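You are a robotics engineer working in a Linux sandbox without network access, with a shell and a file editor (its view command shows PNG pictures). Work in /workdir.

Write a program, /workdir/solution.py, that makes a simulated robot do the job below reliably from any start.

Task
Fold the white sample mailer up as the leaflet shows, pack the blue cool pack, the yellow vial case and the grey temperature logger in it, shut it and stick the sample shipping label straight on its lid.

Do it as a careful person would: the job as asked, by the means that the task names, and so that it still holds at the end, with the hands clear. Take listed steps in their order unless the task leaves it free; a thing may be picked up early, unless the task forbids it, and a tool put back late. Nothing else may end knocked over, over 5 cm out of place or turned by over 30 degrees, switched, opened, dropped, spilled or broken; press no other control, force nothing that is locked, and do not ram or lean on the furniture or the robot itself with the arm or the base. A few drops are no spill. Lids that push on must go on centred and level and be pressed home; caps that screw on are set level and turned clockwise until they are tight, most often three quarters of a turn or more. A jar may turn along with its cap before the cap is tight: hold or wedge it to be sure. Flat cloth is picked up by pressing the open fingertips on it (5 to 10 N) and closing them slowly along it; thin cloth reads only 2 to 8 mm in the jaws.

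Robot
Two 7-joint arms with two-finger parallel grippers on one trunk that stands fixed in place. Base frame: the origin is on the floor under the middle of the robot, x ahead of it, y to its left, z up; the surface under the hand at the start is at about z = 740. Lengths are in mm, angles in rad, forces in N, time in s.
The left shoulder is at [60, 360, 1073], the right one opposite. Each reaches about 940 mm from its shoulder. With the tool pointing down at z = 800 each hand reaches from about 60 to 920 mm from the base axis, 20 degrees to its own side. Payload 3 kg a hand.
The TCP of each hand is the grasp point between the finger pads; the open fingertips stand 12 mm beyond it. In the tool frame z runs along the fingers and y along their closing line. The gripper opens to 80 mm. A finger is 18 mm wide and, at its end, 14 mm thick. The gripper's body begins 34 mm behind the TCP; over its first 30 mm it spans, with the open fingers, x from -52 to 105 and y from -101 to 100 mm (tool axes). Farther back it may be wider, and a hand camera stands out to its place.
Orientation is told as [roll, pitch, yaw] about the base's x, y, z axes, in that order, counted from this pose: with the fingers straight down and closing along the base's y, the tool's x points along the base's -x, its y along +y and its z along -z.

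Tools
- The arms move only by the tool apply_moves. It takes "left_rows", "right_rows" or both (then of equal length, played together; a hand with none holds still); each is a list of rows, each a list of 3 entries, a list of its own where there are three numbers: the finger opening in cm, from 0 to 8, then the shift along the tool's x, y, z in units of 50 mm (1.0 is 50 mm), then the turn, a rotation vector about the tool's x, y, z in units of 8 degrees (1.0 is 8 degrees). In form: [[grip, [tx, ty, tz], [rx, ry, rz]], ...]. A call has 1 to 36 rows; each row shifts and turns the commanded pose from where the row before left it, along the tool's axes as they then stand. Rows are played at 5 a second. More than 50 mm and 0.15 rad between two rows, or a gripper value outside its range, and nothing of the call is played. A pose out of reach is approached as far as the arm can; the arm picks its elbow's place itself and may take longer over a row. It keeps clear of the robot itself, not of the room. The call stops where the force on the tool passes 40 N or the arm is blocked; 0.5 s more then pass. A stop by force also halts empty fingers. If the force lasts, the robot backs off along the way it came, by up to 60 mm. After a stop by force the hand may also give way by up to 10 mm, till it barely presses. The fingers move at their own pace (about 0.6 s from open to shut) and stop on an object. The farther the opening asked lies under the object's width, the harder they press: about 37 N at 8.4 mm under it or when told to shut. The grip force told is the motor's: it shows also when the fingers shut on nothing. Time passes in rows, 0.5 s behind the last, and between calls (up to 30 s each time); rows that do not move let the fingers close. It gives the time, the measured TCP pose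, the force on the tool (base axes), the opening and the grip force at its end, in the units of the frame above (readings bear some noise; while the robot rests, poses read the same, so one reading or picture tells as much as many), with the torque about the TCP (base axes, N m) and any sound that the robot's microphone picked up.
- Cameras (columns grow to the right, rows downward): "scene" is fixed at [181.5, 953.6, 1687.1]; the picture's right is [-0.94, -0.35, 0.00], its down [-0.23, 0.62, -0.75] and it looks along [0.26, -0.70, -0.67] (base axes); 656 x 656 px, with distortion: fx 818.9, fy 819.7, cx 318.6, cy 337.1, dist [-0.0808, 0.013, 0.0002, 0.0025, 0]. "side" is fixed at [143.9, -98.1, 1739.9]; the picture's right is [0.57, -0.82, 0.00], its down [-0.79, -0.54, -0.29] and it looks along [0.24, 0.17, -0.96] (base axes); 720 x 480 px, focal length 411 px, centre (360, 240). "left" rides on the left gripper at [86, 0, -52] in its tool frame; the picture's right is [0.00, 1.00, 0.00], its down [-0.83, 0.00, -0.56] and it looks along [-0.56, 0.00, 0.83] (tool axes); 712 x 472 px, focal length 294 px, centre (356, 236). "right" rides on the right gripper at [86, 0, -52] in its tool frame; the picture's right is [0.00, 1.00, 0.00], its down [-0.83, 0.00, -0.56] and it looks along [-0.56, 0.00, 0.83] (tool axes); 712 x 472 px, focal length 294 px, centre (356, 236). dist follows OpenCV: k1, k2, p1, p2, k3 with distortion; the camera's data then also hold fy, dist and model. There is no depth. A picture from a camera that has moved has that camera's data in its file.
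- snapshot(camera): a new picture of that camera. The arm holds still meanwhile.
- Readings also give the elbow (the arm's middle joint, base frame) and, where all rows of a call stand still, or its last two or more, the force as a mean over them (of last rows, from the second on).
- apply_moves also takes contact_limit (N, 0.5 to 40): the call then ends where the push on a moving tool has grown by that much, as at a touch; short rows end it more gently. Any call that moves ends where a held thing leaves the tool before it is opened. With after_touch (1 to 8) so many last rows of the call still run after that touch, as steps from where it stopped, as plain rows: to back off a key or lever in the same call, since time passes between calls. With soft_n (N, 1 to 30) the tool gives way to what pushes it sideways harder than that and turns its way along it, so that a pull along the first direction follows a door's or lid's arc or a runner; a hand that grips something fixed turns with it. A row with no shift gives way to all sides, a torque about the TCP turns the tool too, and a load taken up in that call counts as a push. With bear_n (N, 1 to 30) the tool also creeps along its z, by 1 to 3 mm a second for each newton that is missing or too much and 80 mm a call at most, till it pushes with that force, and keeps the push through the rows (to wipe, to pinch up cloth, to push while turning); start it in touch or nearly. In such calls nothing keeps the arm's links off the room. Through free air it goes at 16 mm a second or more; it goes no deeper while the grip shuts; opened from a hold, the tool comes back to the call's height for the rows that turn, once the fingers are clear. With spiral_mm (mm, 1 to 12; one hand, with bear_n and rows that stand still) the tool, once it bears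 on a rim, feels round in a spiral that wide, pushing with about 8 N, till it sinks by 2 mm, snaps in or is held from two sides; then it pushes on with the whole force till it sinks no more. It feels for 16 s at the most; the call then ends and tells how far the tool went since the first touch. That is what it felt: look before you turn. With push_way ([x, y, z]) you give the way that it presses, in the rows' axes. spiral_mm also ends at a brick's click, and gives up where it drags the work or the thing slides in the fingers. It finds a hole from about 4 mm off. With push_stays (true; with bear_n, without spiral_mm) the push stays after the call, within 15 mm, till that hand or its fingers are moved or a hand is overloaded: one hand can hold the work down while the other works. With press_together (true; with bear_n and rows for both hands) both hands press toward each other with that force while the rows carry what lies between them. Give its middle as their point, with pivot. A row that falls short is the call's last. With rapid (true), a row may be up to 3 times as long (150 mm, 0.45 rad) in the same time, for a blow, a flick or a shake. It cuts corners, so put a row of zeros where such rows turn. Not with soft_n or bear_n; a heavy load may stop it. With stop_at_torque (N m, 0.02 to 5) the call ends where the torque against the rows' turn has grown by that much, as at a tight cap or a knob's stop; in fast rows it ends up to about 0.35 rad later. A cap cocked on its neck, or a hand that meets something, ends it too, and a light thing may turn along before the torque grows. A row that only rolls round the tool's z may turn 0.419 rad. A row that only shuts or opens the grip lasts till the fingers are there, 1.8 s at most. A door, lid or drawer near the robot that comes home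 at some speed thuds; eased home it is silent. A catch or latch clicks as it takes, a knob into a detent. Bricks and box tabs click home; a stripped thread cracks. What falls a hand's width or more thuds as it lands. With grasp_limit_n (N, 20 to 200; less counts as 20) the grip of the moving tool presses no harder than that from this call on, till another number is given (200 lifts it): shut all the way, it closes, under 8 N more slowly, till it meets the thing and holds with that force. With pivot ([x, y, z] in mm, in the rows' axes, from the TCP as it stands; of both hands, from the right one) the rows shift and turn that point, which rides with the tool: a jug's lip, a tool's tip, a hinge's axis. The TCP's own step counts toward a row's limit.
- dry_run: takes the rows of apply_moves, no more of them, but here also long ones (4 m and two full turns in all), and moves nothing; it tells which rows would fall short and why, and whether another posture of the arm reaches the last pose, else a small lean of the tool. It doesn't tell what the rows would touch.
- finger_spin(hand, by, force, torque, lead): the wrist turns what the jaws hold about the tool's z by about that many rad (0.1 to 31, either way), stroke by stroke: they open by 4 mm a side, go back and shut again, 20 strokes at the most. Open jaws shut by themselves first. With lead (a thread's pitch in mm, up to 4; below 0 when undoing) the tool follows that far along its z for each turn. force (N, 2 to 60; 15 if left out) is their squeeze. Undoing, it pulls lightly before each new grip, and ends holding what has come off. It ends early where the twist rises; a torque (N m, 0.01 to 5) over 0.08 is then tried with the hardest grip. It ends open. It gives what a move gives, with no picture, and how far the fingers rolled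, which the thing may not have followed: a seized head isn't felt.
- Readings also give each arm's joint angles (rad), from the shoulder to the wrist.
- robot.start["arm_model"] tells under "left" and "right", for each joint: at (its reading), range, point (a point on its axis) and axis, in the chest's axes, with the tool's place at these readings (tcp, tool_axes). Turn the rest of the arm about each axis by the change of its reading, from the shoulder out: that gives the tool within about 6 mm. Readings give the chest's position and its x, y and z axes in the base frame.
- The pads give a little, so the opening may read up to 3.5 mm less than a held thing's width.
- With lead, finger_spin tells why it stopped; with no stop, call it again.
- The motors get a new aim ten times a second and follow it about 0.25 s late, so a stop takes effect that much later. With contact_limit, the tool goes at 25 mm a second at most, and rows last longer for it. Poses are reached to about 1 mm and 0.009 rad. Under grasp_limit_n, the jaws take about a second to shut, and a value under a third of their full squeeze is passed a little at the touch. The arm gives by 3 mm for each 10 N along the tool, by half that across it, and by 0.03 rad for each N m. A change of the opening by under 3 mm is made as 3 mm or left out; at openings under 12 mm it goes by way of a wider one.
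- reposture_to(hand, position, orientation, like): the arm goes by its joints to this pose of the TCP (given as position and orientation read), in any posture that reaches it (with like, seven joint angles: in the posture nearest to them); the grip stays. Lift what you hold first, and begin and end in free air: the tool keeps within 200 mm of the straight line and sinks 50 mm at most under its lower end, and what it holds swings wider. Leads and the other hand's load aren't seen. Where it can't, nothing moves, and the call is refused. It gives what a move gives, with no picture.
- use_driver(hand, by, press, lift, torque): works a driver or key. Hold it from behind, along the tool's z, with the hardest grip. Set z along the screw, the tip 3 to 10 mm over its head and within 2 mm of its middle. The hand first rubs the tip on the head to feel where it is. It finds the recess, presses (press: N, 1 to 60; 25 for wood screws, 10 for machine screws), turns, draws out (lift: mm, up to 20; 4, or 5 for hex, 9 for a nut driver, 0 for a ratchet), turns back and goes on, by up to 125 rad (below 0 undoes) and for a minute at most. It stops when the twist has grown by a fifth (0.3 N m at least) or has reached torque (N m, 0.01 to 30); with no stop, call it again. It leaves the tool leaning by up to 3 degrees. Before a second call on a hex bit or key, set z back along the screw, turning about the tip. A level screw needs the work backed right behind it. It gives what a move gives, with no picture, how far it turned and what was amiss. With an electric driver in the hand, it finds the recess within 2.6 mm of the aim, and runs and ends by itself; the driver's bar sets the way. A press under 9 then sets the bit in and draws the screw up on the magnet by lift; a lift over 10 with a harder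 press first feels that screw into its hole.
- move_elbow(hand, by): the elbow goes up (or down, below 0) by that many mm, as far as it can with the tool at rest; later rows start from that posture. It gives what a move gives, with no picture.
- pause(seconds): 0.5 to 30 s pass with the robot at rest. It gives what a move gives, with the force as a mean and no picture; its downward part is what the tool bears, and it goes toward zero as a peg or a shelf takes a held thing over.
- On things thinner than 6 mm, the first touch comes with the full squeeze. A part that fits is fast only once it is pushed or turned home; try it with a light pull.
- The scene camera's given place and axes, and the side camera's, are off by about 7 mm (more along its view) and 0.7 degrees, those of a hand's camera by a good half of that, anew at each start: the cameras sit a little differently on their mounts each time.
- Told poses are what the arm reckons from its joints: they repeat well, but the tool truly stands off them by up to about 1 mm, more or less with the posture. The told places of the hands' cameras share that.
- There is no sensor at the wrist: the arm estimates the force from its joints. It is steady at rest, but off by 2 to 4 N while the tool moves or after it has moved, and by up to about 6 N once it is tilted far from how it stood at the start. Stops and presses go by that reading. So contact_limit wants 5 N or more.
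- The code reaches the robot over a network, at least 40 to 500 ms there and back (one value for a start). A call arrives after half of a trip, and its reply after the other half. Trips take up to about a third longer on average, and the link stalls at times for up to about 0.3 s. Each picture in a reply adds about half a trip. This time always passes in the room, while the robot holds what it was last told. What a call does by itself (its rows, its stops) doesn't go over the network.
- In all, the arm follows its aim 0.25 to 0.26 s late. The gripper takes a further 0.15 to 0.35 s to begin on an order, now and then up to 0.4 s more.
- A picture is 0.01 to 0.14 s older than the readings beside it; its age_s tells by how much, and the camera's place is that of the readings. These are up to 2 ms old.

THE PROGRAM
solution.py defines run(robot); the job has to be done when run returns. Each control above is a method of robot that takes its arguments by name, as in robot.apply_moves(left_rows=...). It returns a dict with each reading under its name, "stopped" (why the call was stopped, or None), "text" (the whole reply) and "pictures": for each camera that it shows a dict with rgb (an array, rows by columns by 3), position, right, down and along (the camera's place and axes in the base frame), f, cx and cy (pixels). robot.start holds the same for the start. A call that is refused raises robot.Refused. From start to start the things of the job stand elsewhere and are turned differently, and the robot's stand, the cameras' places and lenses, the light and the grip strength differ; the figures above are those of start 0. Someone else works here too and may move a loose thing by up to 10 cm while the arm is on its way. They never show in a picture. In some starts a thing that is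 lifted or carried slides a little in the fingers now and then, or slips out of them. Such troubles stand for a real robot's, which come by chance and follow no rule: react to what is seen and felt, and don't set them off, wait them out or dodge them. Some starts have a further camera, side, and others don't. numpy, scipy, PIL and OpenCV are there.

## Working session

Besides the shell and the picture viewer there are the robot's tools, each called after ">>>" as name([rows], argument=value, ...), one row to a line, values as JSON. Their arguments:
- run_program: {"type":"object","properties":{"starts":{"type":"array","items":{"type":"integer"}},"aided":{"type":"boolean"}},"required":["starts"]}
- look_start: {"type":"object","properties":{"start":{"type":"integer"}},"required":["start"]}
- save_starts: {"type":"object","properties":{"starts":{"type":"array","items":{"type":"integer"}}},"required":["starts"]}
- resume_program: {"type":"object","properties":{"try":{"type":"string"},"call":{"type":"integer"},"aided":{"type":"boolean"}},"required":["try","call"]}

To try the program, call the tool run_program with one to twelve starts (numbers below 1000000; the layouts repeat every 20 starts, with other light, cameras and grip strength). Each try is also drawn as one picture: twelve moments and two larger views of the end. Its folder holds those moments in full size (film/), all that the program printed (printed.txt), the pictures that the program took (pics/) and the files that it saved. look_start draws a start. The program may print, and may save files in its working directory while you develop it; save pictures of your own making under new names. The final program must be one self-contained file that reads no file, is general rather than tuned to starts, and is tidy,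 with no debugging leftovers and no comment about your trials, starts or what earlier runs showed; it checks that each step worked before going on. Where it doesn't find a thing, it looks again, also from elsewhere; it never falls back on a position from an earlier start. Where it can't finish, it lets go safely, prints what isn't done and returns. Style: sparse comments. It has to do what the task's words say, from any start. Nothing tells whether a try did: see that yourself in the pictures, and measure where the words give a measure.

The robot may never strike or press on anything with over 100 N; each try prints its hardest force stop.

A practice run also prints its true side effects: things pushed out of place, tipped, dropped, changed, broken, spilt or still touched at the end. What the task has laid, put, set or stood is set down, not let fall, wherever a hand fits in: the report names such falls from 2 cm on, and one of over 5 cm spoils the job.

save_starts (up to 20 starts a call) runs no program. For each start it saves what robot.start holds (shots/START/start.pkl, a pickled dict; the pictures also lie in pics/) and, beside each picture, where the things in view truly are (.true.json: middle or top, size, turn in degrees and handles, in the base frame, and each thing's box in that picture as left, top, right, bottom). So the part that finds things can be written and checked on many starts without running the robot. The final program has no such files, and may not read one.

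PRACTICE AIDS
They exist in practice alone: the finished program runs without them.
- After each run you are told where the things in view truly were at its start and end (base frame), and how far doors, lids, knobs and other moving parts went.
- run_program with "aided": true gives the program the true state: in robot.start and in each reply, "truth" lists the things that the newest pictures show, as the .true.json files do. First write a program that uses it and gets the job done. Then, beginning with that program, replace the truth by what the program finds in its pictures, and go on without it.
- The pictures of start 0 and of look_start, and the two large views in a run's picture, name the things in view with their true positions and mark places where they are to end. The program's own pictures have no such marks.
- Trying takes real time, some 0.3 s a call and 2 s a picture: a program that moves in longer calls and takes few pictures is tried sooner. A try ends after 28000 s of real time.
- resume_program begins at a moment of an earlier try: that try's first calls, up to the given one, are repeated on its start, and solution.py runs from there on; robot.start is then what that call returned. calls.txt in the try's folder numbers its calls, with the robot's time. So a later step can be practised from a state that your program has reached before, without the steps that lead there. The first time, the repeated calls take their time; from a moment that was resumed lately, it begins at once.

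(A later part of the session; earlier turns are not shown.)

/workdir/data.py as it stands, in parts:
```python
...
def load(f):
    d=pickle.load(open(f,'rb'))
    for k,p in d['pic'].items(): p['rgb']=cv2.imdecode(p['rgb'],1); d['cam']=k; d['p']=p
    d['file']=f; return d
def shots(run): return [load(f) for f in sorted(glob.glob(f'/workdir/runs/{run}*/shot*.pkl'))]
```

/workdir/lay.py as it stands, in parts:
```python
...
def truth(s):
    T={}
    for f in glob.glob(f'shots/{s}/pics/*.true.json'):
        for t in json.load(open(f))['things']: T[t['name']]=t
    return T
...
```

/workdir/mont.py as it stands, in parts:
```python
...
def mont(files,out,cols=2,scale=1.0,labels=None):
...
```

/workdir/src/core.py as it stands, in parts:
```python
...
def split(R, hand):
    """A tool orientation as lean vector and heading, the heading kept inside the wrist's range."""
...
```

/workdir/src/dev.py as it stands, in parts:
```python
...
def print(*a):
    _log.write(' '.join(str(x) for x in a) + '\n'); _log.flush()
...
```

```bash
cd /workdir; for f in r.py r_full.py r_lid.py r_shut.py t1.py eng.py data.py res.py lg.sh last.sh lay.py fake.py mont.py top.py; do echo "=== $f"; cat $f; done; ls runs | tail -30
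```

```text
=== r.py
def main(b):
    m=(*b.origin[:2],b.yaw); c=b.origin+b.axes@vec(0,70,0)
    b.frame(520,0,-90)
    S=lambda h: at((SIDE[h]*390,0,300),sided(h,0,8,180),80)
    b.go({h:[raised(b.pose(h),max(0,300-b.pose(h)[0][2]),80),S(h)] for h in HANDS})
    for h in HANDS: b.robot.snapshot(camera=h)
    for h in HANDS:
        b.frame(*c[:2],-90)
        for a in (45,-45,-135):
            b.go({h:at((SIDE[h]*70*cos(a),70*sin(a),220),sided(h,a),80)}); b.robot.snapshot(camera=h); b.robot.snapshot
        b.frame(520,0,-90); b.go({h:S(h)})
    T=b.robot.T
    for h,n in (('left','blue cool pack'),('left','yellow vial case'),('right','grey temperature logger')):
        if n not in T: continue
        mid=150 if h=='left' else 210
        b.frame(*T[n]['centre'][:2],mid+wrap(T[n]['yaw']-mid,180)+90)
        b.go({h:[at((0,-14,280),tool(-90),80),at((0,-14,130 if T[n]['centre'][0]<740 and n[0]!='y' else 190),tool(-90),80)]}); b.robot.snapshot(camera=h); b.go({h:at((0,-14,280),tool(-90),80)})
        b.frame(520,0,-90); b.go({h:S(h)})
    L=T['sample shipping label']; b.frame(*L['centre'][:2],L['yaw'])
    b.go({'right':at((0,-20,280),tool(-90),80)}); b.go({'right':at((0,-20,190),tool(-90),80)}); b.robot.snapshot(camera='right')
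=== r_full.py
def walls(b):
    slide(b,432,20,-90)
    fold_front(b); lift_back(b); fold_back(b)
    w=fold_ears(b,'left',(510,20,-90));let_go(b,'right',w);w=fold_ears(b,'right')
    crease_side(b,'right');roll_side(b,'right')
    let_go(b,'left',88)
    b.go({'left':at((-300,-20,240),tool(180),80),'right':at((200,-20,200),tool(0),40)})
    w=pinch(b,'right');upright(b,'right',w)
    crease_side(b,'left');roll_side(b,'left');let_go(b,'right',90)
def fill(b):
    b.go({'left':at((-300,-20,240),tool(-90),80),'right':at((300,-20,240),tool(-90),80)})
    for c in ('scene','left','right'): b.robot.snapshot(camera=c)
    T=b.robot.T
    for h,n,side in (('left','blue cool pack',-1),('left','yellow vial case',1),('right','grey temperature logger',0)):
        m=150 if h=='left' else 210
        pick(b,h,n,*T[n]['centre'][:2],m+wrap(T[n]['yaw']-m,180))
        true_frame(b,h); lay(b,h,n,side)
        true_frame(b,h)
        for m in ITEMS: print(m,b.local(T[m]['centre']),T[m]['yaw']-b.yaw,T[m]['tilt'])
        b.go({h:at((SIDE[h]*300,-20,240),tool(-90),80)})
def lid(b):
    b.go({'left':at((-300,-20,240),tool(-90),80),'right':at((200,-60,200),tool(0),40)})
    w=pinch(b,'right',90);upright(b,'right',w)
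    fold_wing(b,'left');let_go(b,'right',90)
    fold_tuck(b);fold_wing(b,'right');crease_lid(b)
    b.go({'right':[moved(b.pose('right'),0,0,150),at((40,-60,260),tool(0),80)]})
    true_frame(b,'right');show(b)
    shut(b)
def main(b):
    T=b.robot.T; v=T['yellow vial case']; print(b.robot.start['pictures']['scene']['position'], {n:(t['centre'],t['yaw']) for n,t in T.items() if 'yaw' in t and 'centre' in t})
    b.frame(*v['centre'][:2],150+wrap(v['yaw']-150,180)+90)
    P=lambda z,g: at((0,0,z),tool(-90),g)
    b.go({'left':[P(200,80),P(40,80)]});b.go({'left':P(7,80)},60);b.go({'left':P(7,0)},wait=4,grasp_limit_n=25);b.go({'left':P(15,0)},60)
    b.frame(620,370,-90);b.go({'left':P(15,0)},150);b.go({'left':P(7,0)},30);b.go({'left':P(7,70)},wait=3);b.go({'left':P(200,70)});show(b);true_frame(b)
    walls(b);fill(b);lid(b);stick(b)
=== r_lid.py
def lid(b):
    true_frame(b);PINCH[:]=23,5
    b.go({'left':at((-200,-60,200),tool(180),40),'right':at((300,-20,240),tool(-90),80)})
    w=pinch(b,'left',90);upright(b,'left',w)
    fold_wing(b,'right');b.go({'right':wing_pose('right',14)},10);show(b);b.robot.pause(seconds=8);show(b);leave_wing(b,'right')
    let_go(b,'left',90)
    b.go({'left':at((-300,-20,240),tool(-90),80),'right':[at((260,-20,240),tool(0),40),at((200,-60,200),tool(0),40)]})
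    w=pinch(b,'right',90);upright(b,'right',w)
    fold_wing(b,'left');let_go(b,'right',90)
    fold_tuck(b);leave_wing(b,'left')
    b.go({'right':at((40,-60,260),tool(0),80)})
    true_frame(b,'right');show(b)
    shut(b)
def main(b):
    lid(b)
=== r_shut.py
def main(b):
    true_frame(b,'right');show(b)
    shut(b)
=== t1.py
from eng import *; import time
for r in (0,3,4,7,12,16,9,25):
    S=shots(f'051_start{r}/'[:-1]); mount={h:np.zeros(6) for h in HANDS}; V=[view(s,mount) for s in S[:8]]
    t=tpose(S[-1]['truth']['white sample mailer']); t0=time.time()
    m,st=locate(M,dict(FLAT,x=520,y=0,yaw=0),V[:2],(230,260),np.arange(0,360,6),14); t1=time.time()
    err=lambda st: vec(st['x']-t['x'],st['y']-t['y'],wrap(st['yaw']-t['yaw']))
    o=f'{r} {m:.2f} {err(st)} {t1-t0:.0f}s'
    st=refine(M,st,V,PLACE,(12,9,5,3,2,2),mount); print(o,err(st),f'{merit(M,st,V):.2f} {time.time()-t1:.1f}s',mount['left'],mount['right'])
    print('   ',*[err(refine(M,st,[v],PLACE))-err(st) for v in V[2:]])
    pickle.dump((st,mount),open(f'v/cal{r}.pkl','wb'))
=== eng.py
from data import *
exec(open('/workdir/src/core.py').read()+open('/workdir/src/sight.py').read())
np.set_printoptions(precision=2,suppress=True,linewidth=200)
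M=Mailer(); FLAT={n:0.0 for n in M.crease}
def view(s,mount): return View(s['p'],s['cam'],s['read'][s['cam']+'_opening'],mount)
def tpose(t): return dict(x=t['centre'][0],y=t['centre'][1],yaw=t['yaw'])
def draw(shape,state,v,k=2):
    im=cv2.resize(v.picture['rgb'][...,::-1],None,fx=k,fy=k,interpolation=cv2.INTER_CUBIC); im[cv2.resize(v.clear,None,fx=k,fy=k)==0]//=2
    e=shape.edges(state,v); g,seen=agreement(shape,state,v,e); p,n=v.trace(*shape.world(state,e))
    for q,a in zip(p,g): cv2.circle(im,tuple(((q+0.5)*k*8-4).astype(int).clip(-9999,99999).tolist()),10,(0,int(255*a),int(255*(1-a))),-1,cv2.LINE_AA,3)
    return im
=== data.py
import pickle,glob,cv2,numpy as np
def load(f):
    d=pickle.load(open(f,'rb'))
    for k,p in d['pic'].items(): p['rgb']=cv2.imdecode(p['rgb'],1); d['cam']=k; d['p']=p
    d['file']=f; return d
def shots(run): return [load(f) for f in sorted(glob.glob(f'/workdir/runs/{run}*/shot*.pkl'))]
=== res.py
import sys,pickle,glob
f=open(glob.glob(f'runs/{sys.argv[1]}*')[0]+'/states.pkl','rb')
while True:
    s=pickle.load(f)
    if s['n']==int(sys.argv[2]): break
open('solution.py','a').write(f'\nRESUME={s!r}\n')
=== lg.sh
# usage: lg.sh run keep-regex [angles to keep]
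f=$(ls -d /workdir/runs/$1*)/log.txt
python3 - "$f" "$2" "$3" <<'PY'
import sys,re
keep=sys.argv[3].split()
for l in open(sys.argv[1]):
    l=re.sub(r' +',' ',l.rstrip()).replace('[ ','[').replace(' ]',']')
    m=re.match(r' ?(?:\[|! )(\d+)',l); n=int(m[1]) if m else globals().get('n',0)
    sel=sys.argv[2]
    if re.fullmatch(r'\d+-\d+',sel):
        a,b=map(int,sel.split('-'))
        if not a<=n<=b: continue
    elif not re.search(sel,l): continue
    if keep: l=re.sub(r' ([a-z]+)=-?\d+',lambda m:m[0] if m[1] in keep else '',l)
    if 'E' not in keep: l=re.sub(r' e\[[^\]]*\]','',l)
    l=re.sub(r'(\d)\.0?(?=[ \]])',r'\1',l)
    print(l[:200])
PY
=== last.sh
cd /workdir; d=$(ls -d runs/* | tail -1); cat $d/log.txt | sed 's/  */ /g;s/\[ /[/g;s/ \]/]/g'; tail -5 $d/printed.txt
=== lay.py
import json,glob,pickle,numpy as np,cv2
def truth(s):
    T={}
    for f in glob.glob(f'shots/{s}/pics/*.true.json'):
        for t in json.load(open(f))['things']: T[t['name']]=t
    return T
OUT=[(-142,-113),(142,-113),(142,-58),(216,-53),(216,53),(142,58),(142,113),(82,114),(131,165),(131,200),(82,220),(77,275),(-77,275),(-82,220),(-131,200),(-131,165),(-82,114),(-142,113),(-142,58),(-216,53),(-216,-53),(-142,-58)]
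if __name__=='__main__':
    tiles=[]
    for s in range(20):
        T=truth(s);im=np.full((300,380,3),255,np.uint8);k=1/3.2
        px=lambda P:np.stack([190-P[:,1]*k,300-(P[:,0]-150)*k],1).astype(np.int32)
        def poly(t,P,col):
            a=np.radians(t['yaw']);R=np.array([[np.cos(a),-np.sin(a)],[np.sin(a),np.cos(a)]])
            cv2.polylines(im,[px(np.array(P)@R.T+t.get('centre',t.get('top'))[:2])],True,col,1)
        for x in range(200,1100,100): cv2.line(im,(0,int(300-(x-150)*k)),(380,int(300-(x-150)*k)),(235,235,235) if x!=500 else (200,255,200))
        cv2.line(im,(190,0),(190,300),(200,255,200))
        for n,t in T.items():
            if n=='white sample mailer': poly(t,OUT,(0,0,0))
            elif 'pivot' not in t and 'size' in t and 'yaw' in t:
                w,h=t['size'][:2];poly(t,[(-w/2,-h/2),(w/2,-h/2),(w/2,h/2),(-w/2,h/2)],(255,0,0) if 'blue' in n else (0,180,220) if 'yellow' in n else (0,0,255) if 'label' in n else (90,90,90))
        cv2.putText(im,str(s),(5,20),0,0.6,(0,0,0),2);cv2.rectangle(im,(0,0),(379,299),(0,0,0));tiles.append(im)
    cv2.imwrite('v/lay.png',np.vstack([np.hstack(tiles[i*4:i*4+4]) for i in range(5)]))
    s=pickle.load(open('shots/3/start.pkl','rb'));print(s['arm_model']['left']);print(s['arm_model'].keys());print(s['text'][:1500])
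=== fake.py
import sys,re
from fitarm import *
import fitarm
XA=np.load('arm.npy')
class Fake:
    class Refused(Exception): pass
    def __init__(s):
        s.q={h:np.array(M[h]['at']) for h in HANDS};s.p={h:fk(h,s.q[h])[:2] for h in HANDS};s.g={h:80 for h in HANDS};s.start=s.state();s.worst=[]
    def state(s):
        d=dict(stopped=None,text='',clock=0)
        for h in HANDS:
            d[h+'_position']=s.p[h][0];d[h+'_orientation']=Rotation.from_matrix(s.p[h][1]@DOWN.T).as_euler('xyz');d[h+'_opening']=s.g[h];d[h+'_force']=np.zeros(3)
        return d
    def frames(s,h):
        P,Q,J=fk(h,s.q[h]);w=J[4][1]+C;a5,a6,a7=J[4][0],J[5][0],J[6][0]
        return [(P,Q),(w,np.array([np.cross(a6,a7),a6,a7]).T),(w,np.array([np.cross(a6,a5),a6,a5]).T)]
    def apply_moves(s,**kw):
        rows={h:kw[h+'_rows'] for h in HANDS if h+'_rows' in kw};G=999;Jm=(9,0,0);W=999
        for k in range(len(next(iter(rows.values())))):
            for h,r in rows.items():
                g,t,w=r[k];p,R=s.p[h];s.p[h]=p+R@np.array(t)*50,R@Rotation.from_rotvec(np.array(w)*np.radians(8)).as_matrix();s.g[h]=g*10
                assert np.linalg.norm(t)<=1.001 and np.linalg.norm(w)*np.radians(8)<=0.1501,('row too long',t,w)
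                q=s.q[h].copy();q[2]+=0.15*(M[h]['at'][2]-q[2]);q=s.q[h]=ik(h,*s.p[h],q);rg=np.array(M[h]['range']);m=np.minimum(q-rg[:,0],rg[:,1]-q)
                Jm=min(Jm,(round(m.min(),2),h,int(m.argmin())+1));F=s.frames(h);W=min(W,F[1][0][0],F[0][0][0]-210*F[0][1][0,2])
            G=min(G,gap(XA,pack([(s.frames('left'),s.frames('right'))]))[0])
        f=sys._getframe()
        while f.f_back and f.f_code.co_filename!='steps' or f.f_code.co_name in('go','bear','move','hold','unhold'): f=f.f_back
        if G<LIM or Jm[0]<0.08 or W<150: print(f'{f.f_code.co_name}:{f.f_lineno} gap {G:.0f}',Jm if Jm[0]<0.08 else '',f'wrist x {W:.0f}' if W<150 else '')
        return s.state()
    def pause(s,**k): return s.state()
    snapshot=pause
LIM=25
NOM={'lid':20,'front wall':90,'back wall':90,'left outer wall':33,'right outer wall':33}
show=lambda *a,**k:None;true_frame=lambda *a:None;ang=lambda b,n:NOM[n]
exec(compile(''.join(open('src/'+f+'.py').read() for f in ('fold','pack','lid','label'))+open('r.py').read(),'steps','exec'))
Fake.Refused=Exception
for x,y in eval(sys.argv[1]):
    print('--',x,y);b=Arms(Fake());b.frame(x,y,-90);exec(sys.argv[2])
=== mont.py
import sys,cv2,numpy as np
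def mont(files,out,cols=2,scale=1.0,labels=None):
    ims=[cv2.imread(f) if isinstance(f,str) else f for f in files]
    ims=[cv2.resize(i,None,fx=scale,fy=scale,interpolation=cv2.INTER_AREA if scale<1 else cv2.INTER_CUBIC) for i in ims]
    h=max(i.shape[0] for i in ims);w=max(i.shape[1] for i in ims)
    rows=(len(ims)+cols-1)//cols
    M=np.zeros((rows*h,cols*w,3),np.uint8)
    for k,i in enumerate(ims):
        y,x=k//cols*h,k%cols*w
        M[y:y+i.shape[0],x:x+i.shape[1]]=i
        l=labels[k] if labels else (files[k][-28:] if isinstance(files[k],str) else str(k))
        cv2.putText(M,l,(x+3,y+14),0,0.45,(0,255,255),1)
    cv2.imwrite(out,M)
if __name__=='__main__':
    mont(sys.argv[4:],sys.argv[1],int(sys.argv[2]),float(sys.argv[3]))
=== top.py
import json,numpy as np,cv2,pickle,os
from lay import truth
def proj(cam,P):
    P=P-np.array(cam['position']);d=P@cam['along'];x=(P@cam['right'])/d;y=(P@cam['down'])/d
    if 'dist' in cam:
        k1,k2,p1,p2,k3=cam['dist'];r=x*x+y*y;s=1+k1*r+k2*r*r+k3*r**3
        x,y=x*s+2*p1*x*y+p2*(r+2*x*x),y*s+p1*(r+2*y*y)+2*p2*x*y
    return np.where(d>1,cam['cx']+cam['f']*x,-9),cam['cy']+cam.get('fy',cam['f'])*y
tiles=[]
for s in range(20):
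    S=pickle.load(open(f'shots/{s}/start.pkl','rb'))
    k=3.4;yy,xx=np.meshgrid(np.arange(650,-650,-k),np.arange(1150,130,-k));P=np.stack([xx,yy,0*xx+740],-1)
    out=np.zeros(xx.shape+(3,),np.uint8)
    for n in ('scene','side','left','right'):
        if n not in S['pictures']: continue
        c=S['pictures'][n];x,y=proj(c,P);h,w=c['rgb'].shape[:2]
        m=(x>0)&(x<w-1)&(y>0)&(y<(h-1 if n in('scene','side') else h*0.62))
        o=cv2.remap(c['rgb'][...,::-1].copy(),x.astype('f4'),y.astype('f4'),cv2.INTER_LINEAR);out[m]=o[m]
    for x in range(200,1100,100): cv2.line(out,(0,int((1150-x)/k)),(12,int((1150-x)/k)),(0,0,255));cv2.putText(out,str(x//100),(14,int((1150-x)/k)+4),0,0.35,(0,0,255))
    cv2.putText(out,str(s),(340,20),0,0.6,(0,255,255),2);tiles.append(out)
cv2.imwrite('v/a.png',np.vstack([np.hstack(tiles[i*4:i*4+4]) for i in range(5)]))
034_start11
035_start11
036_start11
037_start11
038_start11
039_start11
040_start11
041_start11
042_start11
043_start11
044_start11
045_start11
045_start14
045_start17
045_start31
046_start11
046_start31
046_start51
047_start11
048_start11
049_start11
050_start11
051_start0
051_start12
051_start16
051_start25
051_start3
051_start4
051_start7
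051_start9
```

View /workdir/start0/pics/000_scene.png

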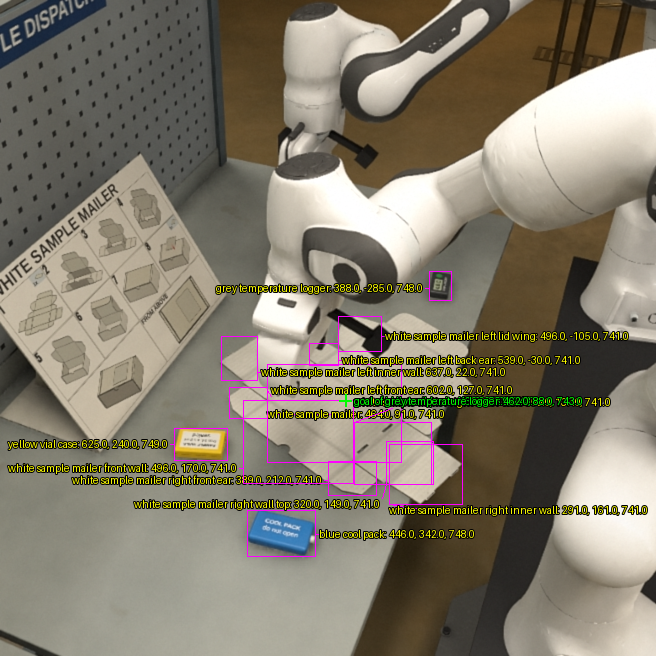

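```bash
cd /workdir; python3 top.py; python3 - <<'E'
from lay import *
edges=[300,439,358,446,399,307,392,259,395,392,297,351,249,348,307,390,402,324,402,351]
for s in range(20):
    T=truth(s); f=lambda n: (f"{T[n]['centre'][0]:.0f},{T[n]['centre'][1]:.0f},{T[n]['yaw']:.0f}" if n in T else '-')
    print(s,edges[s],*[n.split()[-1][:4]+' '+f(n) for n in T if 'pivot' not in T[n] and 'centre' in T[n] and 'yaw' in T[n] and not n.startswith('white sample mailer ')],sep=' | ')
print([n for n in T])
E
```

```text
0 | 300 | mail 464,91,158 | pack 446,342,-174 | case 625,240,18 | logg 388,-285,-81 | labe 551,-265,-123 | feed 587,-289,-123
1 | 439 | mail 587,-76,-67 | pack 766,316,-46 | case 710,187,-67 | logg 625,-384,77 | labe 793,-368,-89
2 | 358 | mail 470,37,-108 | pack 681,200,-9 | case 581,329,-15 | logg 475,-452,-126 | labe 591,-346,-115 | feed 630,-364,-115
3 | 446 | mail 574,-62,-72 | pack 537,258,-130 | case 781,265,170 | logg 543,-330,-169 | labe 709,-341,-67
4 | 399 | mail 574,122,-81 | pack 521,375,-79 | case 676,420,-104 | logg 626,-238,97 | labe 699,-197,-102 | feed 741,-206,-102
5 | 307 | mail 409,-113,-84 | pack 373,233,-92 | case 599,146,143 | logg 414,-431,45 | labe 504,-383,-67 | feed 544,-367,-67
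6 | 392 | mail 579,-152,-80 | pack 547,238,97 | case 758,78,-4 | logg 585,-486,-52 | labe 690,-371,-94 | feed 733,-374,-94
7 | 259 | mail 423,-65,-65 | pack 331,261,144 | case 623,226,-119 | logg 459,-360,134 | labe 585,-297,-121 | feed 622,-319,-121 | leaf 794,-6,-91
8 | 395 | mail 559,-40,-116 | pack 605,255,138 | case 743,270,-115 | logg 578,-400,-96 | labe 683,-377,-75
9 | 392 | mail 518,-63,-114 | pack 581,329,-156 | case 709,121,87 | logg 471,-332,-167 | labe 644,-321,-123 | feed 680,-344,-123
10 | 297 | mail 484,-27,-63 | pack 489,347,166 | case 658,286,-74 | logg 479,-288,-115 | labe 661,-286,-67 | feed 701,-269,-67
11 | 351 | mail 461,-40,-95 | pack 453,276,-2 | case 680,150,-160 | logg 466,-414,57 | labe 649,-354,-106 | feed 690,-366,-106
12 | 249 | mail 388,-9,-87 | pack 393,365,-131 | case 517,300,43 | logg 356,-286,-38 | labe 507,-257,-81 | feed 549,-250,-81 | leaf 791,142,-92
13 | 348 | mail 505,-28,-120 | pack 530,316,46 | case 452,208,-48 | logg 471,-446,-97 | labe 635,-350,-67 | feed 674,-333,-67 | leaf 922,78,-87
14 | 307 | mail 459,-130,-94 | pack 487,257,22 | case 668,120,42 | logg 394,-423,53 | labe 602,-366,-66
15 | 390 | mail 542,-59,-105 | pack 492,252,-171 | case 753,144,7 | logg 512,-347,4 | labe 775,-297,-116
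16 | 402 | mail 650,-53,125 | pack 537,243,101 | case 817,65,-72 | logg 517,-356,-107 | labe 654,-437,-64 | feed 693,-419,-64
17 | 324 | mail 437,33,-90 | pack 693,344,105 | case 604,224,27 | logg 412,-343,36 | labe 666,-287,-73 | feed 707,-274,-73
18 | 402 | mail 536,30,-65 | pack 498,329,-137 | case 685,307,175 | logg 555,-250,-26 | labe 671,-290,-65 | feed 710,-272,-65
19 | 351 | mail 460,-79,-113 | pack 451,214,-174 | case 619,245,21 | logg 472,-433,-126 | labe 618,-394,-78 | feed 660,-385,-78
['white sample mailer', 'blue cool pack', 'white sample mailer inside', 'yellow vial case', 'grey temperature logger', 'sample shipping label', 'white sample mailer right lid wing', 'white sample mailer right back ear', 'label feeder', 'white sample mailer right wall top', 'white sample mailer lid', 'white sample mailer right outer wall', 'white sample mailer right inner wall', 'white sample mailer back wall', 'white sample mailer tuck flap', 'white sample mailer left inner wall']
```

View /workdir/v/lay.png

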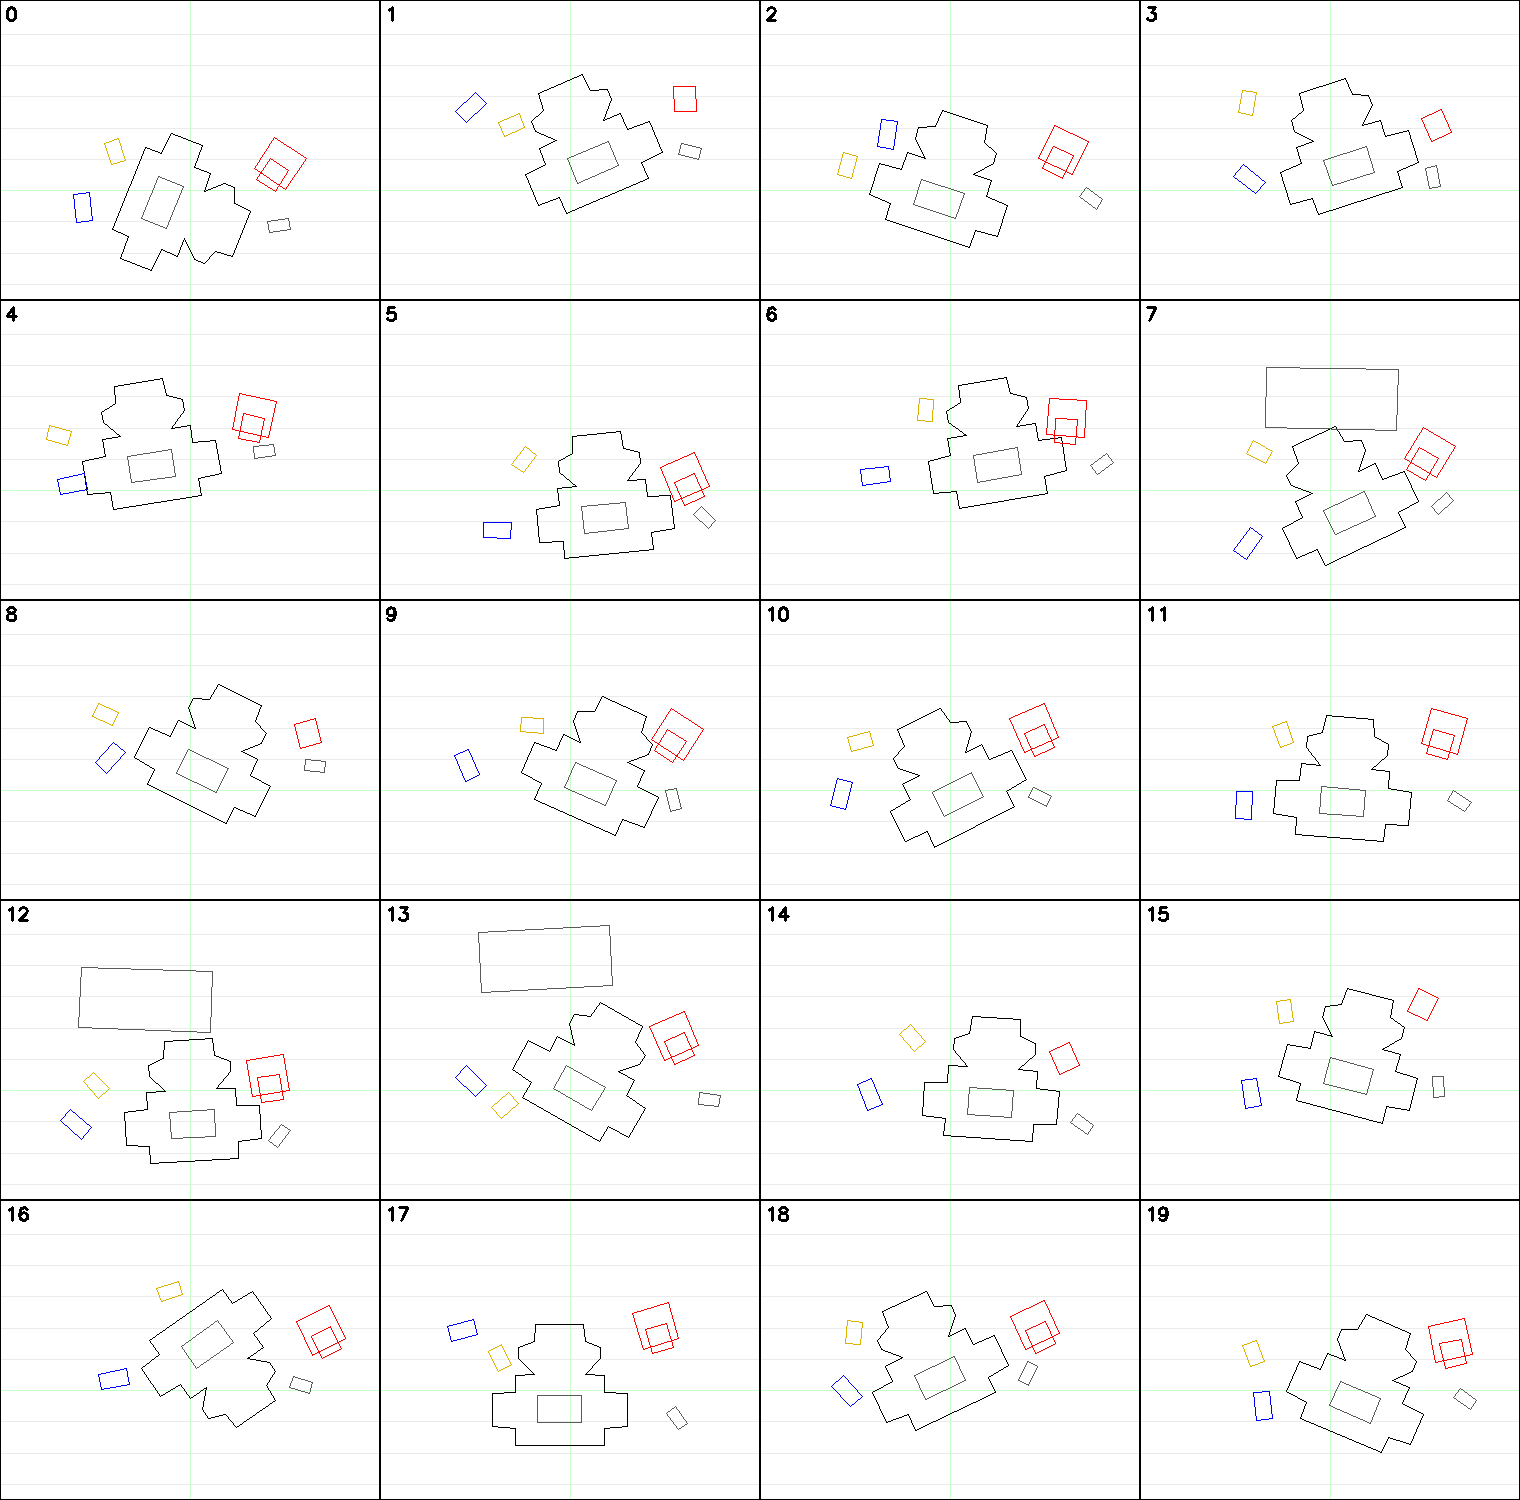

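```bash
cd /workdir; ls old old/src_046 runs/046_start11 | head -60; grep -rn "180, 80, 0\|180,80,0" runs/04*/solution.py old 2>/dev/null | cut -c1-260 | head
```

```text
old:
src_042
src_046
src_050

old/src_046:
core.py
dev.py
fold.py
label.py
lid.py
pack.py

runs/046_start11:
calls.txt
film
film.png
log.txt
pics
printed.txt
shot0010.pkl
shot0017.pkl
shot0019.pkl
shot0036.pkl
shot0054.pkl
shot0060.pkl
shot0062.pkl
shot0064.pkl
shot0066.pkl
shot0069.pkl
shot0075.pkl
shot0100.pkl
shot0148.pkl
shot0154.pkl
shot0182.pkl
shot0187.pkl
shot0188.pkl
shot0189.pkl
shot0194.pkl
shot0201.pkl
shot0207.pkl
shot0214.pkl
shot0220.pkl
shot0227.pkl
shot0231.pkl
shot0272.pkl
shot0296.pkl
shot0298.pkl
shot0302.pkl
shot0304.pkl
shot0310.pkl
shot0314.pkl
shot0316.pkl
shot0318.pkl
shot0320.pkl
shot0322.pkl
shot0324.pkl
shot0325.pkl
shot0326.pkl
solution.py
runs/045_start11/solution.py:526:    H = lambda out, z: at((-s * (90.5 + out), 0, z), sided(g, 180, 80, 0), 60, x=-9)
runs/045_start14/solution.py:526:    H = lambda out, z: at((-s * (90.5 + out), 0, z), sided(g, 180, 80, 0), 60, x=-9)
runs/045_start17/solution.py:526:    H = lambda out, z: at((-s * (90.5 + out), 0, z), sided(g, 180, 80, 0), 60, x=-9)
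runs/045_start31/solution.py:526:    H = lambda out, z: at((-s * (90.5 + out), 0, z), sided(g, 180, 80, 0), 60, x=-9)
runs/046_start11/solution.py:526:    H = lambda out, z: at((-s * (90.5 + out), 0, z), sided(g, 180, 80, 0), 60, x=-9)
runs/046_start31/solution.py:526:    H = lambda out, z: at((-s * (90.5 + out), 0, z), sided(g, 180, 80, 0), 60, x=-9)
runs/046_start51/solution.py:526:    H = lambda out, z: at((-s * (90.5 + out), 0, z), sided(g, 180, 80, 0), 60, x=-9)
runs/047_start11/solution.py:517:    H = lambda out, z: at((-s * (90.5 + out), 0, z), sided(g, 180, 80, 0), 60, x=-9)
runs/048_start11/solution.py:518:    H = lambda out, z: at((-s * (90.5 + out), 0, z), sided(g, 180, 80, 0), 60, x=-9)
runs/049_start11/solution.py:518:    H = lambda out, z: at((-s * (90.5 + out), 0, z), sided(g, 180, 80, 0), 60, x=-9)
```

```bash
cd /workdir; cat fitarm.py | head -50; python3 - <<'E'
from data import *
S=shots('046_start11')
T=S[-1]['truth']
for n,t in T.items(): print(n,{k:v for k,v in t.items() if k in('centre','size','yaw','now','tilt','foot_top_z')})
E
```

```text
from ik import *
import json,pickle
from scipy.optimize import least_squares
def frames(h,p,R):
    q,_=reach(h,np.array(p),np.array(R));P,Q,J=fk(h,q)
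    w=J[4][1]+C;a5,a6,a7=J[4][0],J[5][0],J[6][0]
    return [(P,Q),(w,np.array([np.cross(a6,a7),a6,a7]).T),(w,np.array([np.cross(a6,a5),a6,a5]).T)]
L=np.array([0,0,0,0,0,0,1,1,1,2,2,2])
x0=np.array([[0,0,-10,25],[0,70,-65,40],[0,-70,-65,40],[90,0,-60,30],[0,0,-130,55],[0,0,-70,40],[88,0,0,55],[88,0,-50,55],[0,0,0,65],[0,50,0,65],[0,-50,0,65],[0,0,-100,60]],float)
def pack(K):
    return [np.array([[k[s][l][i] for l in L] for k in K]) for s in (0,1) for i in (0,1)]
def gap(x,T):
    x=x.reshape(-1,4);A=T[0]+np.einsum('kjab,jb->kja',T[1],x[:,:3]);B=T[2]+np.einsum('kjab,jb->kja',T[3],x[:,:3])
    return (np.linalg.norm(A[:,:,None]-B[:,None],axis=-1)-x[:,3,None]-x[:,3]).min((1,2))
if __name__=='__main__':
    D=[d for d in json.load(open('dry.json')) if 'other' in d['why'] and d['short'] and float(d['short'])<24]
    T=pack([(frames('left',*d['left']),frames('right',np.array(d['right'][0])-vec(0,float(d['short']),0),d['right'][1])) for d in D])
    f=lambda x:np.r_[gap(x,T),0.06*(x-x0.ravel())]
    best=min((least_squares(f,x0.ravel()+np.random.default_rng(k).normal(0,12,x0.size),loss='soft_l1',f_scale=4,max_nfev=60) for k in range(16)),key=lambda s:s.cost)
    print(best.x.reshape(-1,4).round().tolist(),np.percentile(gap(best.x,T),[2,10,50,90,98]));np.save('arm.npy',best.x)
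white sample mailer {'centre': [496.0, 16.0, 741.0], 'size': [186.0, 113.0, 3.0], 'yaw': -95.0, 'tilt': 0, 'foot_top_z': [740.0, 743.0]}
blue cool pack {'centre': [500.0, 61.0, 751.0], 'size': [89.0, 50.0, 17.0], 'yaw': -6.0, 'tilt': 0, 'foot_top_z': [743.0, 760.0]}
inside {'size': [142.0, 86.0], 'yaw': -95.0}
yellow vial case {'centre': [491.0, -29.0, 752.0], 'size': [72.0, 46.0, 18.0], 'yaw': 174.0, 'tilt': 0, 'foot_top_z': [743.0, 761.0]}
grey temperature logger {'centre': [493.0, 17.0, 751.0], 'size': [66.0, 36.0, 16.0], 'yaw': -6.0, 'tilt': 0, 'foot_top_z': [743.0, 759.0]}
sample shipping label {'centre': [496.0, -5.0, 812.0], 'size': [70.0, 80.0, 0.0], 'yaw': -95.0, 'tilt': 11, 'foot_top_z': [804.0, 820.0]}
left back ear {'centre': [535.0, 103.0, 769.0], 'now': 89.5}
left lid wing {'centre': [500.0, 94.0, 790.0], 'now': 102.9}
left inner wall {'centre': [504.0, 102.0, 771.0], 'now': 89.4}
left wall top {'centre': [504.0, 106.0, 800.0], 'now': 89.9}
left outer wall {'centre': [505.0, 110.0, 771.0], 'now': 89.5}
label feeder {'centre': [690.0, -366.0, 777.0], 'size': [120.0, 118.0, 75.0], 'yaw': -106.0, 'tilt': 0, 'foot_top_z': [740.0, 815.0]}
right inner wall {'centre': [488.0, -70.0, 771.0], 'now': 91.8}
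right wall top {'centre': [488.0, -73.0, 800.0], 'now': 87.5}
right back ear {'centre': [519.0, -76.0, 769.0], 'now': 89.5}
lid {'centre': [498.0, 16.0, 810.0], 'now': 77.8}
tuck flap {'centre': [444.0, 21.0, 795.0], 'now': 99.2}
back wall {'centre': [552.0, 11.0, 771.0], 'now': 90.9}
left front ear {'centre': [473.0, 109.0, 770.0], 'now': 89.5}
mailer leaflet {'centre': [932.0, -42.0, 873.0], 'size': [420.0, 193.0, 265.0], 'yaw': -90.0, 'tilt': 0, 'foot_top_z': [740.0, 1005.0]}
right lid wing {'centre': [486.0, -60.0, 790.0], 'now': 103.1}
right outer wall {'centre': [488.0, -77.0, 771.0], 'now': 89.5}
right front ear {'centre': [456.0, -70.0, 769.0], 'now': 89.5}
front wall {'centre': [440.0, 22.0, 770.0], 'now': 89.4}
```

```bash
cd /workdir; for r in 045_start14 046_start51; do echo == $r; ./lg.sh $r "104-150" "fw bw rfe rbe lfe lbe row rwt riw" | cut -c1-190; done
```

```text
== 045_start14
== 046_start51
[104] l[-60.4 -55.8 47.4] F[-7 -1 9] g3 r[137.8 129.3 28.1] F[9 1 1] g80 | box [-5 3 1] y3 t0 fw=90 lbe=84 lfe=86 rbe=2
[105 30] l[-59.9 -55.8 47.4] F[-5 0 7] g3 r[159.9 83 27.5] F[3 0 -1] g80 | box [-4 3 2] y2 t0 fw=90 lbe=84 lfe=86 rbe=37
[106 60] l[-59.9 -55.8 47.2] F[-5 0 8] g3 r[160 47.9 33.3] F[4 -1 0] g80 | box [-4 3 1] y2 t0 fw=90 lbe=84 lfe=86 rbe=66
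[107 90] l[-59.8 -55.7 47.2] F[-5 -1 9] g3 r[145.9 19.9 40.5] F[1 0 1] g80 | box [-4 3 1] y2 t0 fw=90 lbe=84 lfe=86 rbe=88
[108 120] l[-59.5 -55.7 47.2] F[-3 0 8] g3 r[129.2 19.4 39.9] F[1 1 -1] g80 | box [-3 2 2] y1 t0 fw=90 lbe=84 lfe=86 rbe=108
[109 150] l[-59.5 -55.7 47.2] F[-4 0 9] g3 r[111.1 27.7 39.5] F[2 -1 0] g80 | box [-3 2 1] y1 t0 fw=90 lbe=84 lfe=86 rbe=135
[110] l[-59.5 -55.7 47.2] F[-4 0 9] g3 r[111.1 27.7 39.5] F[2 -1 0] g80 | box [-3 2 2] y1 t0 fw=90 lbe=84 lfe=86 rbe=135
[111 rest] l[-59.2 -55.6 47.2] F[-4 1 8] g3 r[157.4 -0.5 97.4] F[0 1 0] g80 | box [-2 2 2] y1 t0 fw=90 lbe=84 lfe=86 rbe=80
[112] l[-59.2 -55.6 47.2] F[-3 0 8] g3 r[126.8 -122.3 40.1] F[1 0 -2] g80 | box [-2 2 2] y1 t0 bw=67 fw=90 lbe=84 lfe=86
[113 30] l[-59.1 -55.4 47.2] F[-3 1 8] g3 r[131.5 -95.5 40] F[1 -2 -1] g80 | box [-2 2 1] y1 t0 bw=67 fw=90 lbe=84 lfe=86 rfe=23
[114 90] l[-59 -55.4 47.2] F[-3 1 9] g3 r[103.7 -66.7 39.8] F[2 0 -1] g80 | box [-2 3 2] y1 t0 fw=90 lbe=84 lfe=86 rbe=80 rfe=86
[115 145] l[-59.1 -55.5 47.2] F[-3 0 8] g3 r[70.8 -72 40.6] F[3 1 -1] g80 | box [-2 2 2] y1 t0 bw=67 fw=90 lbe=84 lfe=86 rbe=80 rfe=145
[116] l[-59.1 -55.5 47.2] F[-3 0 8] g3 r[70.8 -72 40.6] F[3 1 -1] g80 | box [-2 2 2] y0 t0 bw=67 fw=90 lbe=84 lfe=86 rbe=80 rfe=145
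[117 rest] l[-59 -55.6 47.1] F[-4 1 8] g3 r[120.5 -75.2 149.8] F[0 0 -2] g80 | box [-2 2 2] y0 t0 bw=67 fw=90 lbe=84 lfe=86 rbe=80 rfe=86
[119 20] l[-49 -56.5 99.1] F[0 0 1] g3 | box [-10 0 37] y0 t19 bw=68 fw=90 lbe=84 lfe=86 rfe=86
[120 40] l[-25.2 -56.8 135.4] F[1 1 1] g3 | box [-7 0 64] y0 t37 bw=68 fw=90 lbe=84 lfe=86 rfe=86
[121 60] l[9.1 -56.7 157.8] F[1 -1 0] g3 | box [2 -0 84] y1 t57 bw=68 fw=89 lbe=84 lfe=86 rfe=86
[123] l[-57.9 -56.2 48.3] F[0 0 2] g3 | box [2 1 5] y0 t2 bw=70 fw=90 lbe=84 lfe=86 rfe=85
[124] l[-56.5 -56 47.3] F[3 -1 10] g3 | box [2 1 2] y0 t0 bw=70 fw=90 lbe=84 lfe=86 rfe=85
[125] l[-56.8 -55.9 47.1] F[2 -2 12] g3 r[269.1 -8.1 44.2] F[2 0 0] g80 | box [2 1 2] y0 t0 bw=70 fw=90 lbe=84 lfe=86 riw=1 row=26 rwt=1
[126 60] l[-57.4 -56 46.9] F[1 0 10] g3 r[209 -7.9 104.7] F[2 0 -1] g80 | box [1 1 2] y0 t0 bw=70 fw=90 lbe=84 lfe=86 rfe=87 riw=5 row=55 rwt=6
[127 90] l[-57.5 -55.9 46.9] F[1 0 10] g3 r[148.4 -7.5 121.3] F[2 -2 -1] g80 | box [1 1 1] y0 t0 fw=90 lbe=84 lfe=86 rbe=88 rfe=89 riw=6 row=85 rwt=7
[128 30] l[-57.8 -55.8 46.9] F[0 0 10] g3 r[125 -7.8 116.7] F[3 0 -1] g80 | box [0 1 2] y0 t0 fw=90 lbe=84 lfe=86 rbe=92 rfe=90 riw=13 row=90 rwt=17
[129 90] l[-57.7 -55.6 47.2] F[-1 0 10] g3 r[94.9 -7.6 78.5] F[3 -2 2] g80 | box [0 1 1] y0 t0 fw=90 lbe=84 lfe=86 rbe=101 rfe=90 riw=26 row=90 rwt=60
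[130 120] l[-57.7 -55.6 47.2] F[-1 0 9] g3 r[96.1 -7.3 61.1] F[1 -1 3] g80 | box [0 1 1] y0 t0 fw=90 lbe=84 lfe=86 rbe=96 rfe=90 riw=72 row=90 rwt=44
[131 145] l[-57.7 -55.7 47.2] F[-1 0 10] g3 r[101 -6.9 52.9] F[-2 -2 14] g80 | box [0 1 1] y0 t0 fw=90 lbe=84 lfe=86 rbe=93 rfe=90 riw=93 row=90 rwt=37
[132 straddle] l[-56.3 -55.9 46.9] F[2 0 9] g3 r[80.3 -6.6 49.5] F[4 -2 11] g33 | box [2 1 1] y0 t0 bw=71 fw=90 lbe=84 lfe=85 rbe=91 rfe=90 riw=106 row=90 rwt=30
[133 (36, 30)] l[-56.3 -56 46.8] F[3 1 8] g3 r[77.8 -6.8 41.9] F[7 -7 27] g37 | box [2 1 1] y0 t0 bw=72 fw=90 lbe=84 lfe=85 rbe=92 rfe=92 riw=108 row=90 rwt=30
[134 (24, 32)] l[-56.3 -56 46.8] F[2 2 8] g3 r[81.4 -6.8 42] F[0 -6 21] g31 | box [2 1 1] y0 t0 bw=73 fw=90 lbe=84 lfe=85 rbe=89 rfe=90 riw=113 row=90 rwt=31
[135 (10, 34, 0)] l[-56.2 -56.2 46.8] F[4 1 8] g3 r[84.1 -6.9 41.9] F[-10 -2 12] g27 | box [3 1 1] y0 t0 bw=74 fw=90 lbe=84 lfe=85 rbe=89 rfe=90 riw=115 row=90 rwt=35
[136 (10, 27, 0)] l[-56.3 -56.2 46.7] F[3 1 8] g3 r[86.3 -6.8 39.9] F[-2 -7 25] g23 | box [3 1 1] y0 t0 bw=75 fw=90 lbe=84 lfe=85 rbe=89 rfe=90 riw=116 row=90 rwt=40
[137 (10, 21, 0)] l[-56.3 -56.3 46.7] F[4 1 7] g3 r[90.2 -6.6 35.9] F[6 -9 32] g14 | box [3 1 1] y0 t0 bw=77 fw=90 lbe=84 lfe=85 rbe=90 rfe=90 riw=119 row=90 rwt=51
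[138 (10, 21, 18)] l[-56.6 -56 46.6] F[3 0 8] g3 r[87.5 -6.4 37.5] F[-6 -2 2] g20 | box [2 1 1] y0 t0 bw=78 fw=90 lbe=84 lfe=85 rbe=89 rfe=90 riw=113 row=90 rwt=48
 ! 139 stopped in row 4 (right hand): the force on the tool passed its limit at 40 N
[139 (10, 16, 18)] r[87.5 -5.4 31.4] F[1 -2 0] g20 | box [2 1 2] y0 t0 bw=79 fw=90 lbe=84 lfe=85 rbe=89 rfe=90 riw=116 row=90 rwt=49
[141 (10, 34, 0)] l[-57 -55.9 46.7] F[-1 -2 7] g3 r[92.2 -7.1 31.8] F[3 2 -5] g9 | box [2 -0 2] y-1 t0 bw=80 fw=90 lbe=84 lfe=85 rbe=90 rfe=90 riw=123 row=90 rwt=56
[142 (10, 27, 0)] l[-57.2 -55.8 46.5] F[0 -1 6] g3 r[92 -6.6 30.5] F[5 0 7] g9 | box [2 -0 1] y0 t0 bw=81 fw=90 lbe=84 lfe=85 rbe=90 rfe=90 riw=122 row=90 rwt=58
[143 (10, 21, 0)] r[91.9 -6.5 30.4] F[9 -5 21] g9 | box [2 -0 1] y0 t0 fw=90 lbe=84 lfe=85 rbe=90 rfe=90 riw=121 row=90 rwt=58
[144 (10, 21, 18)] r[91.6 -6.6 30.6] F[0 -1 -1] g18 | box [2 -0 1] y0 t0 fw=90 lbe=84 lfe=85 rbe=90 rfe=90 riw=119 row=90 rwt=54
[145 (10, 16, 18)] r[89.3 -6.1 28.7] F[4 -7 29] g18 | box [2 -0 1] y0 t0 bw=82 fw=90 lbe=84 lfe=85 rbe=90 rfe=90 riw=101 row=90 rwt=71
[147 (10, 34, 0)] l[-57.5 -55.9 46.8] F[-2 -2 8] g3 r[92 -6.7 31.4] F[2 1 -6] g9 | box [2 -0 3] y-1 t1 fw=90 lbe=84 lfe=85 rbe=90 rfe=90 riw=111 row=90 rwt=69
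[148 (10, 27, 0)] l[-57.2 -56 46.2] F[-2 -1 7] g3 r[92 -6.8 28.9] F[4 0 2] g9 | box [2 -0 1] y-1 t0 fw=90 lbe=84 lfe=85 rbe=90 rfe=90 riw=111 row=90 rwt=69
[149 (10, 21, 0)] l[-57.2 -56 46.2] F[-2 0 6] g3 r[91.9 -6.6 28.9] F[5 -4 15] g9 | box [2 -0 1] y0 t0 fw=90 lbe=84 lfe=85 rbe=90 rfe=90 riw=111 row=90 rwt=69
[150 (10, 21, 18)] l[-57.2 -55.9 46.2] F[0 -1 7] g3 r[91.3 -6.7 29.4] F[-1 -1 0] g18 | box [2 -0 1] y0 t0 fw=90 lbe=84 lfe=85 rbe=89 rfe=90 riw=108 row=90 rwt=65
```

```bash
cd /workdir; python3 - <<'E'
from data import *
from mont import mont
ims=[];lab=[]
for r in (4,7,16):
    S=shots(f'051_start{r}')
    for s in S[:2]: ims.append(s['p']['rgb'][...,::-1]); lab.append(f"{r} {s['cam']}")
mont(ims,'v/a.png',2,1.0,lab)
E
grep -n "dry_run" -A6 e*.py f*.py g*.py runs/0*/solution.py 2>/dev/null | head -30; python3 -c "
import json;D=json.load(open('/workdir/dry.json'));print(set(d['why'][:200] for d in D).__len__(), list(set(d['why'][:200] for d in D))[:6])"
```

```text
e3.py:10:    return b.robot.r.dry_run(**rows)['text']
e3.py-11-def probe(b,tag,ql,Rl,gl,qr,Rr,gr,d,n=30):
e3.py-12-    d=vec(*d);L=[at(vec(*ql)+(-60,0,60),tool(-90),gl),at(ql,Rl,gl)]
e3.py-13-    Rr_=[at(vec(*qr)+(60,0,60),tool(-90),gr)]+[at(vec(*qr)+d*i,Rr,gr) for i in range(n)]
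e3.py-14-    t=dry(b,{'left':L,'right':Rr_})
e3.py-15-    m=re.findall(r'row (\d+): ([^;]*); short by ([\d.]+)',t)
e3.py-16-    print(tag,[(vec(*qr)+d*(int(a)-2),w[-16:],s) for a,w,s in m[:1]] or t[:200])
--
g1.py:6:    t=b.robot.r.dry_run(**{h+'_rows':rows})['text']
g1.py-7-    return len(rows),' '.join(t.split())[:260]
g1.py-8-def run(robot):
g1.py-9-    b=Arms(Spy(robot))
g1.py-10-    for x,y in ((335,0),(335,-80),(335,80),(400,0),(530,0)):
g1.py-11-        b.frame(x,y,-90)
g1.py-12-        for lean,u in ((45,45),(35,45)):
--
g2.py:9:    return S,b.robot.r.dry_run(**rows)['text']
g2.py-10-def run(robot):
g2.py-11-    import re
g2.py-12-    b=Arms(Spy(robot));b.frame(450,0,-90);rng=np.random.default_rng(1);out=[]
g2.py-13-    b.go({'left':at((-260,0,200),tool(-90),80),'right':at((260,0,200),tool(-90),80)})
g2.py-14-    for k in range(260):
g2.py-15-        A=(rng.uniform(-170,-10)*X+rng.uniform(-60,100)*Y+rng.uniform(20,120)*Z,tool(rng.choice([-90,180,90,-10]),rng.uniform(0,40),rng.choice([180,180,90,-90,135])),80)
--
runs/015_start15/solution.py:195:    return b.robot.r.dry_run(**rows)['text']
runs/015_start15/solution.py-196-def probe(b,tag,ql,Rl,gl,qr,Rr,gr,d,n=30):
runs/015_start15/solution.py-197-    d=vec(*d);L=[at(vec(*ql)+(-60,0,60),tool(-90),gl),at(ql,Rl,gl)]
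runs/015_start15/solution.py-198-    Rr_=[at(vec(*qr)+(60,0,60),tool(-90),gr)]+[at(vec(*qr)+d*i,Rr,gr) for i in range(n)]
runs/015_start15/solution.py-199-    t=dry(b,{'left':L,'right':Rr_})
runs/015_start15/solution.py-200-    m=re.findall(r'row (\d+): ([^;]*); short by ([\d.]+)',t)
7 ['joint 7 at its end (1 is at the shoulder', 'joint 4 at its end (1 is at the shoulder', 'joint 1, 2 at its end (1 is at the shoulder', 'joint 4, 7 at its end (1 is at the shoulder', 'the arm is stretched', 'joint 1 at its end (1 is at the shoulder']
```

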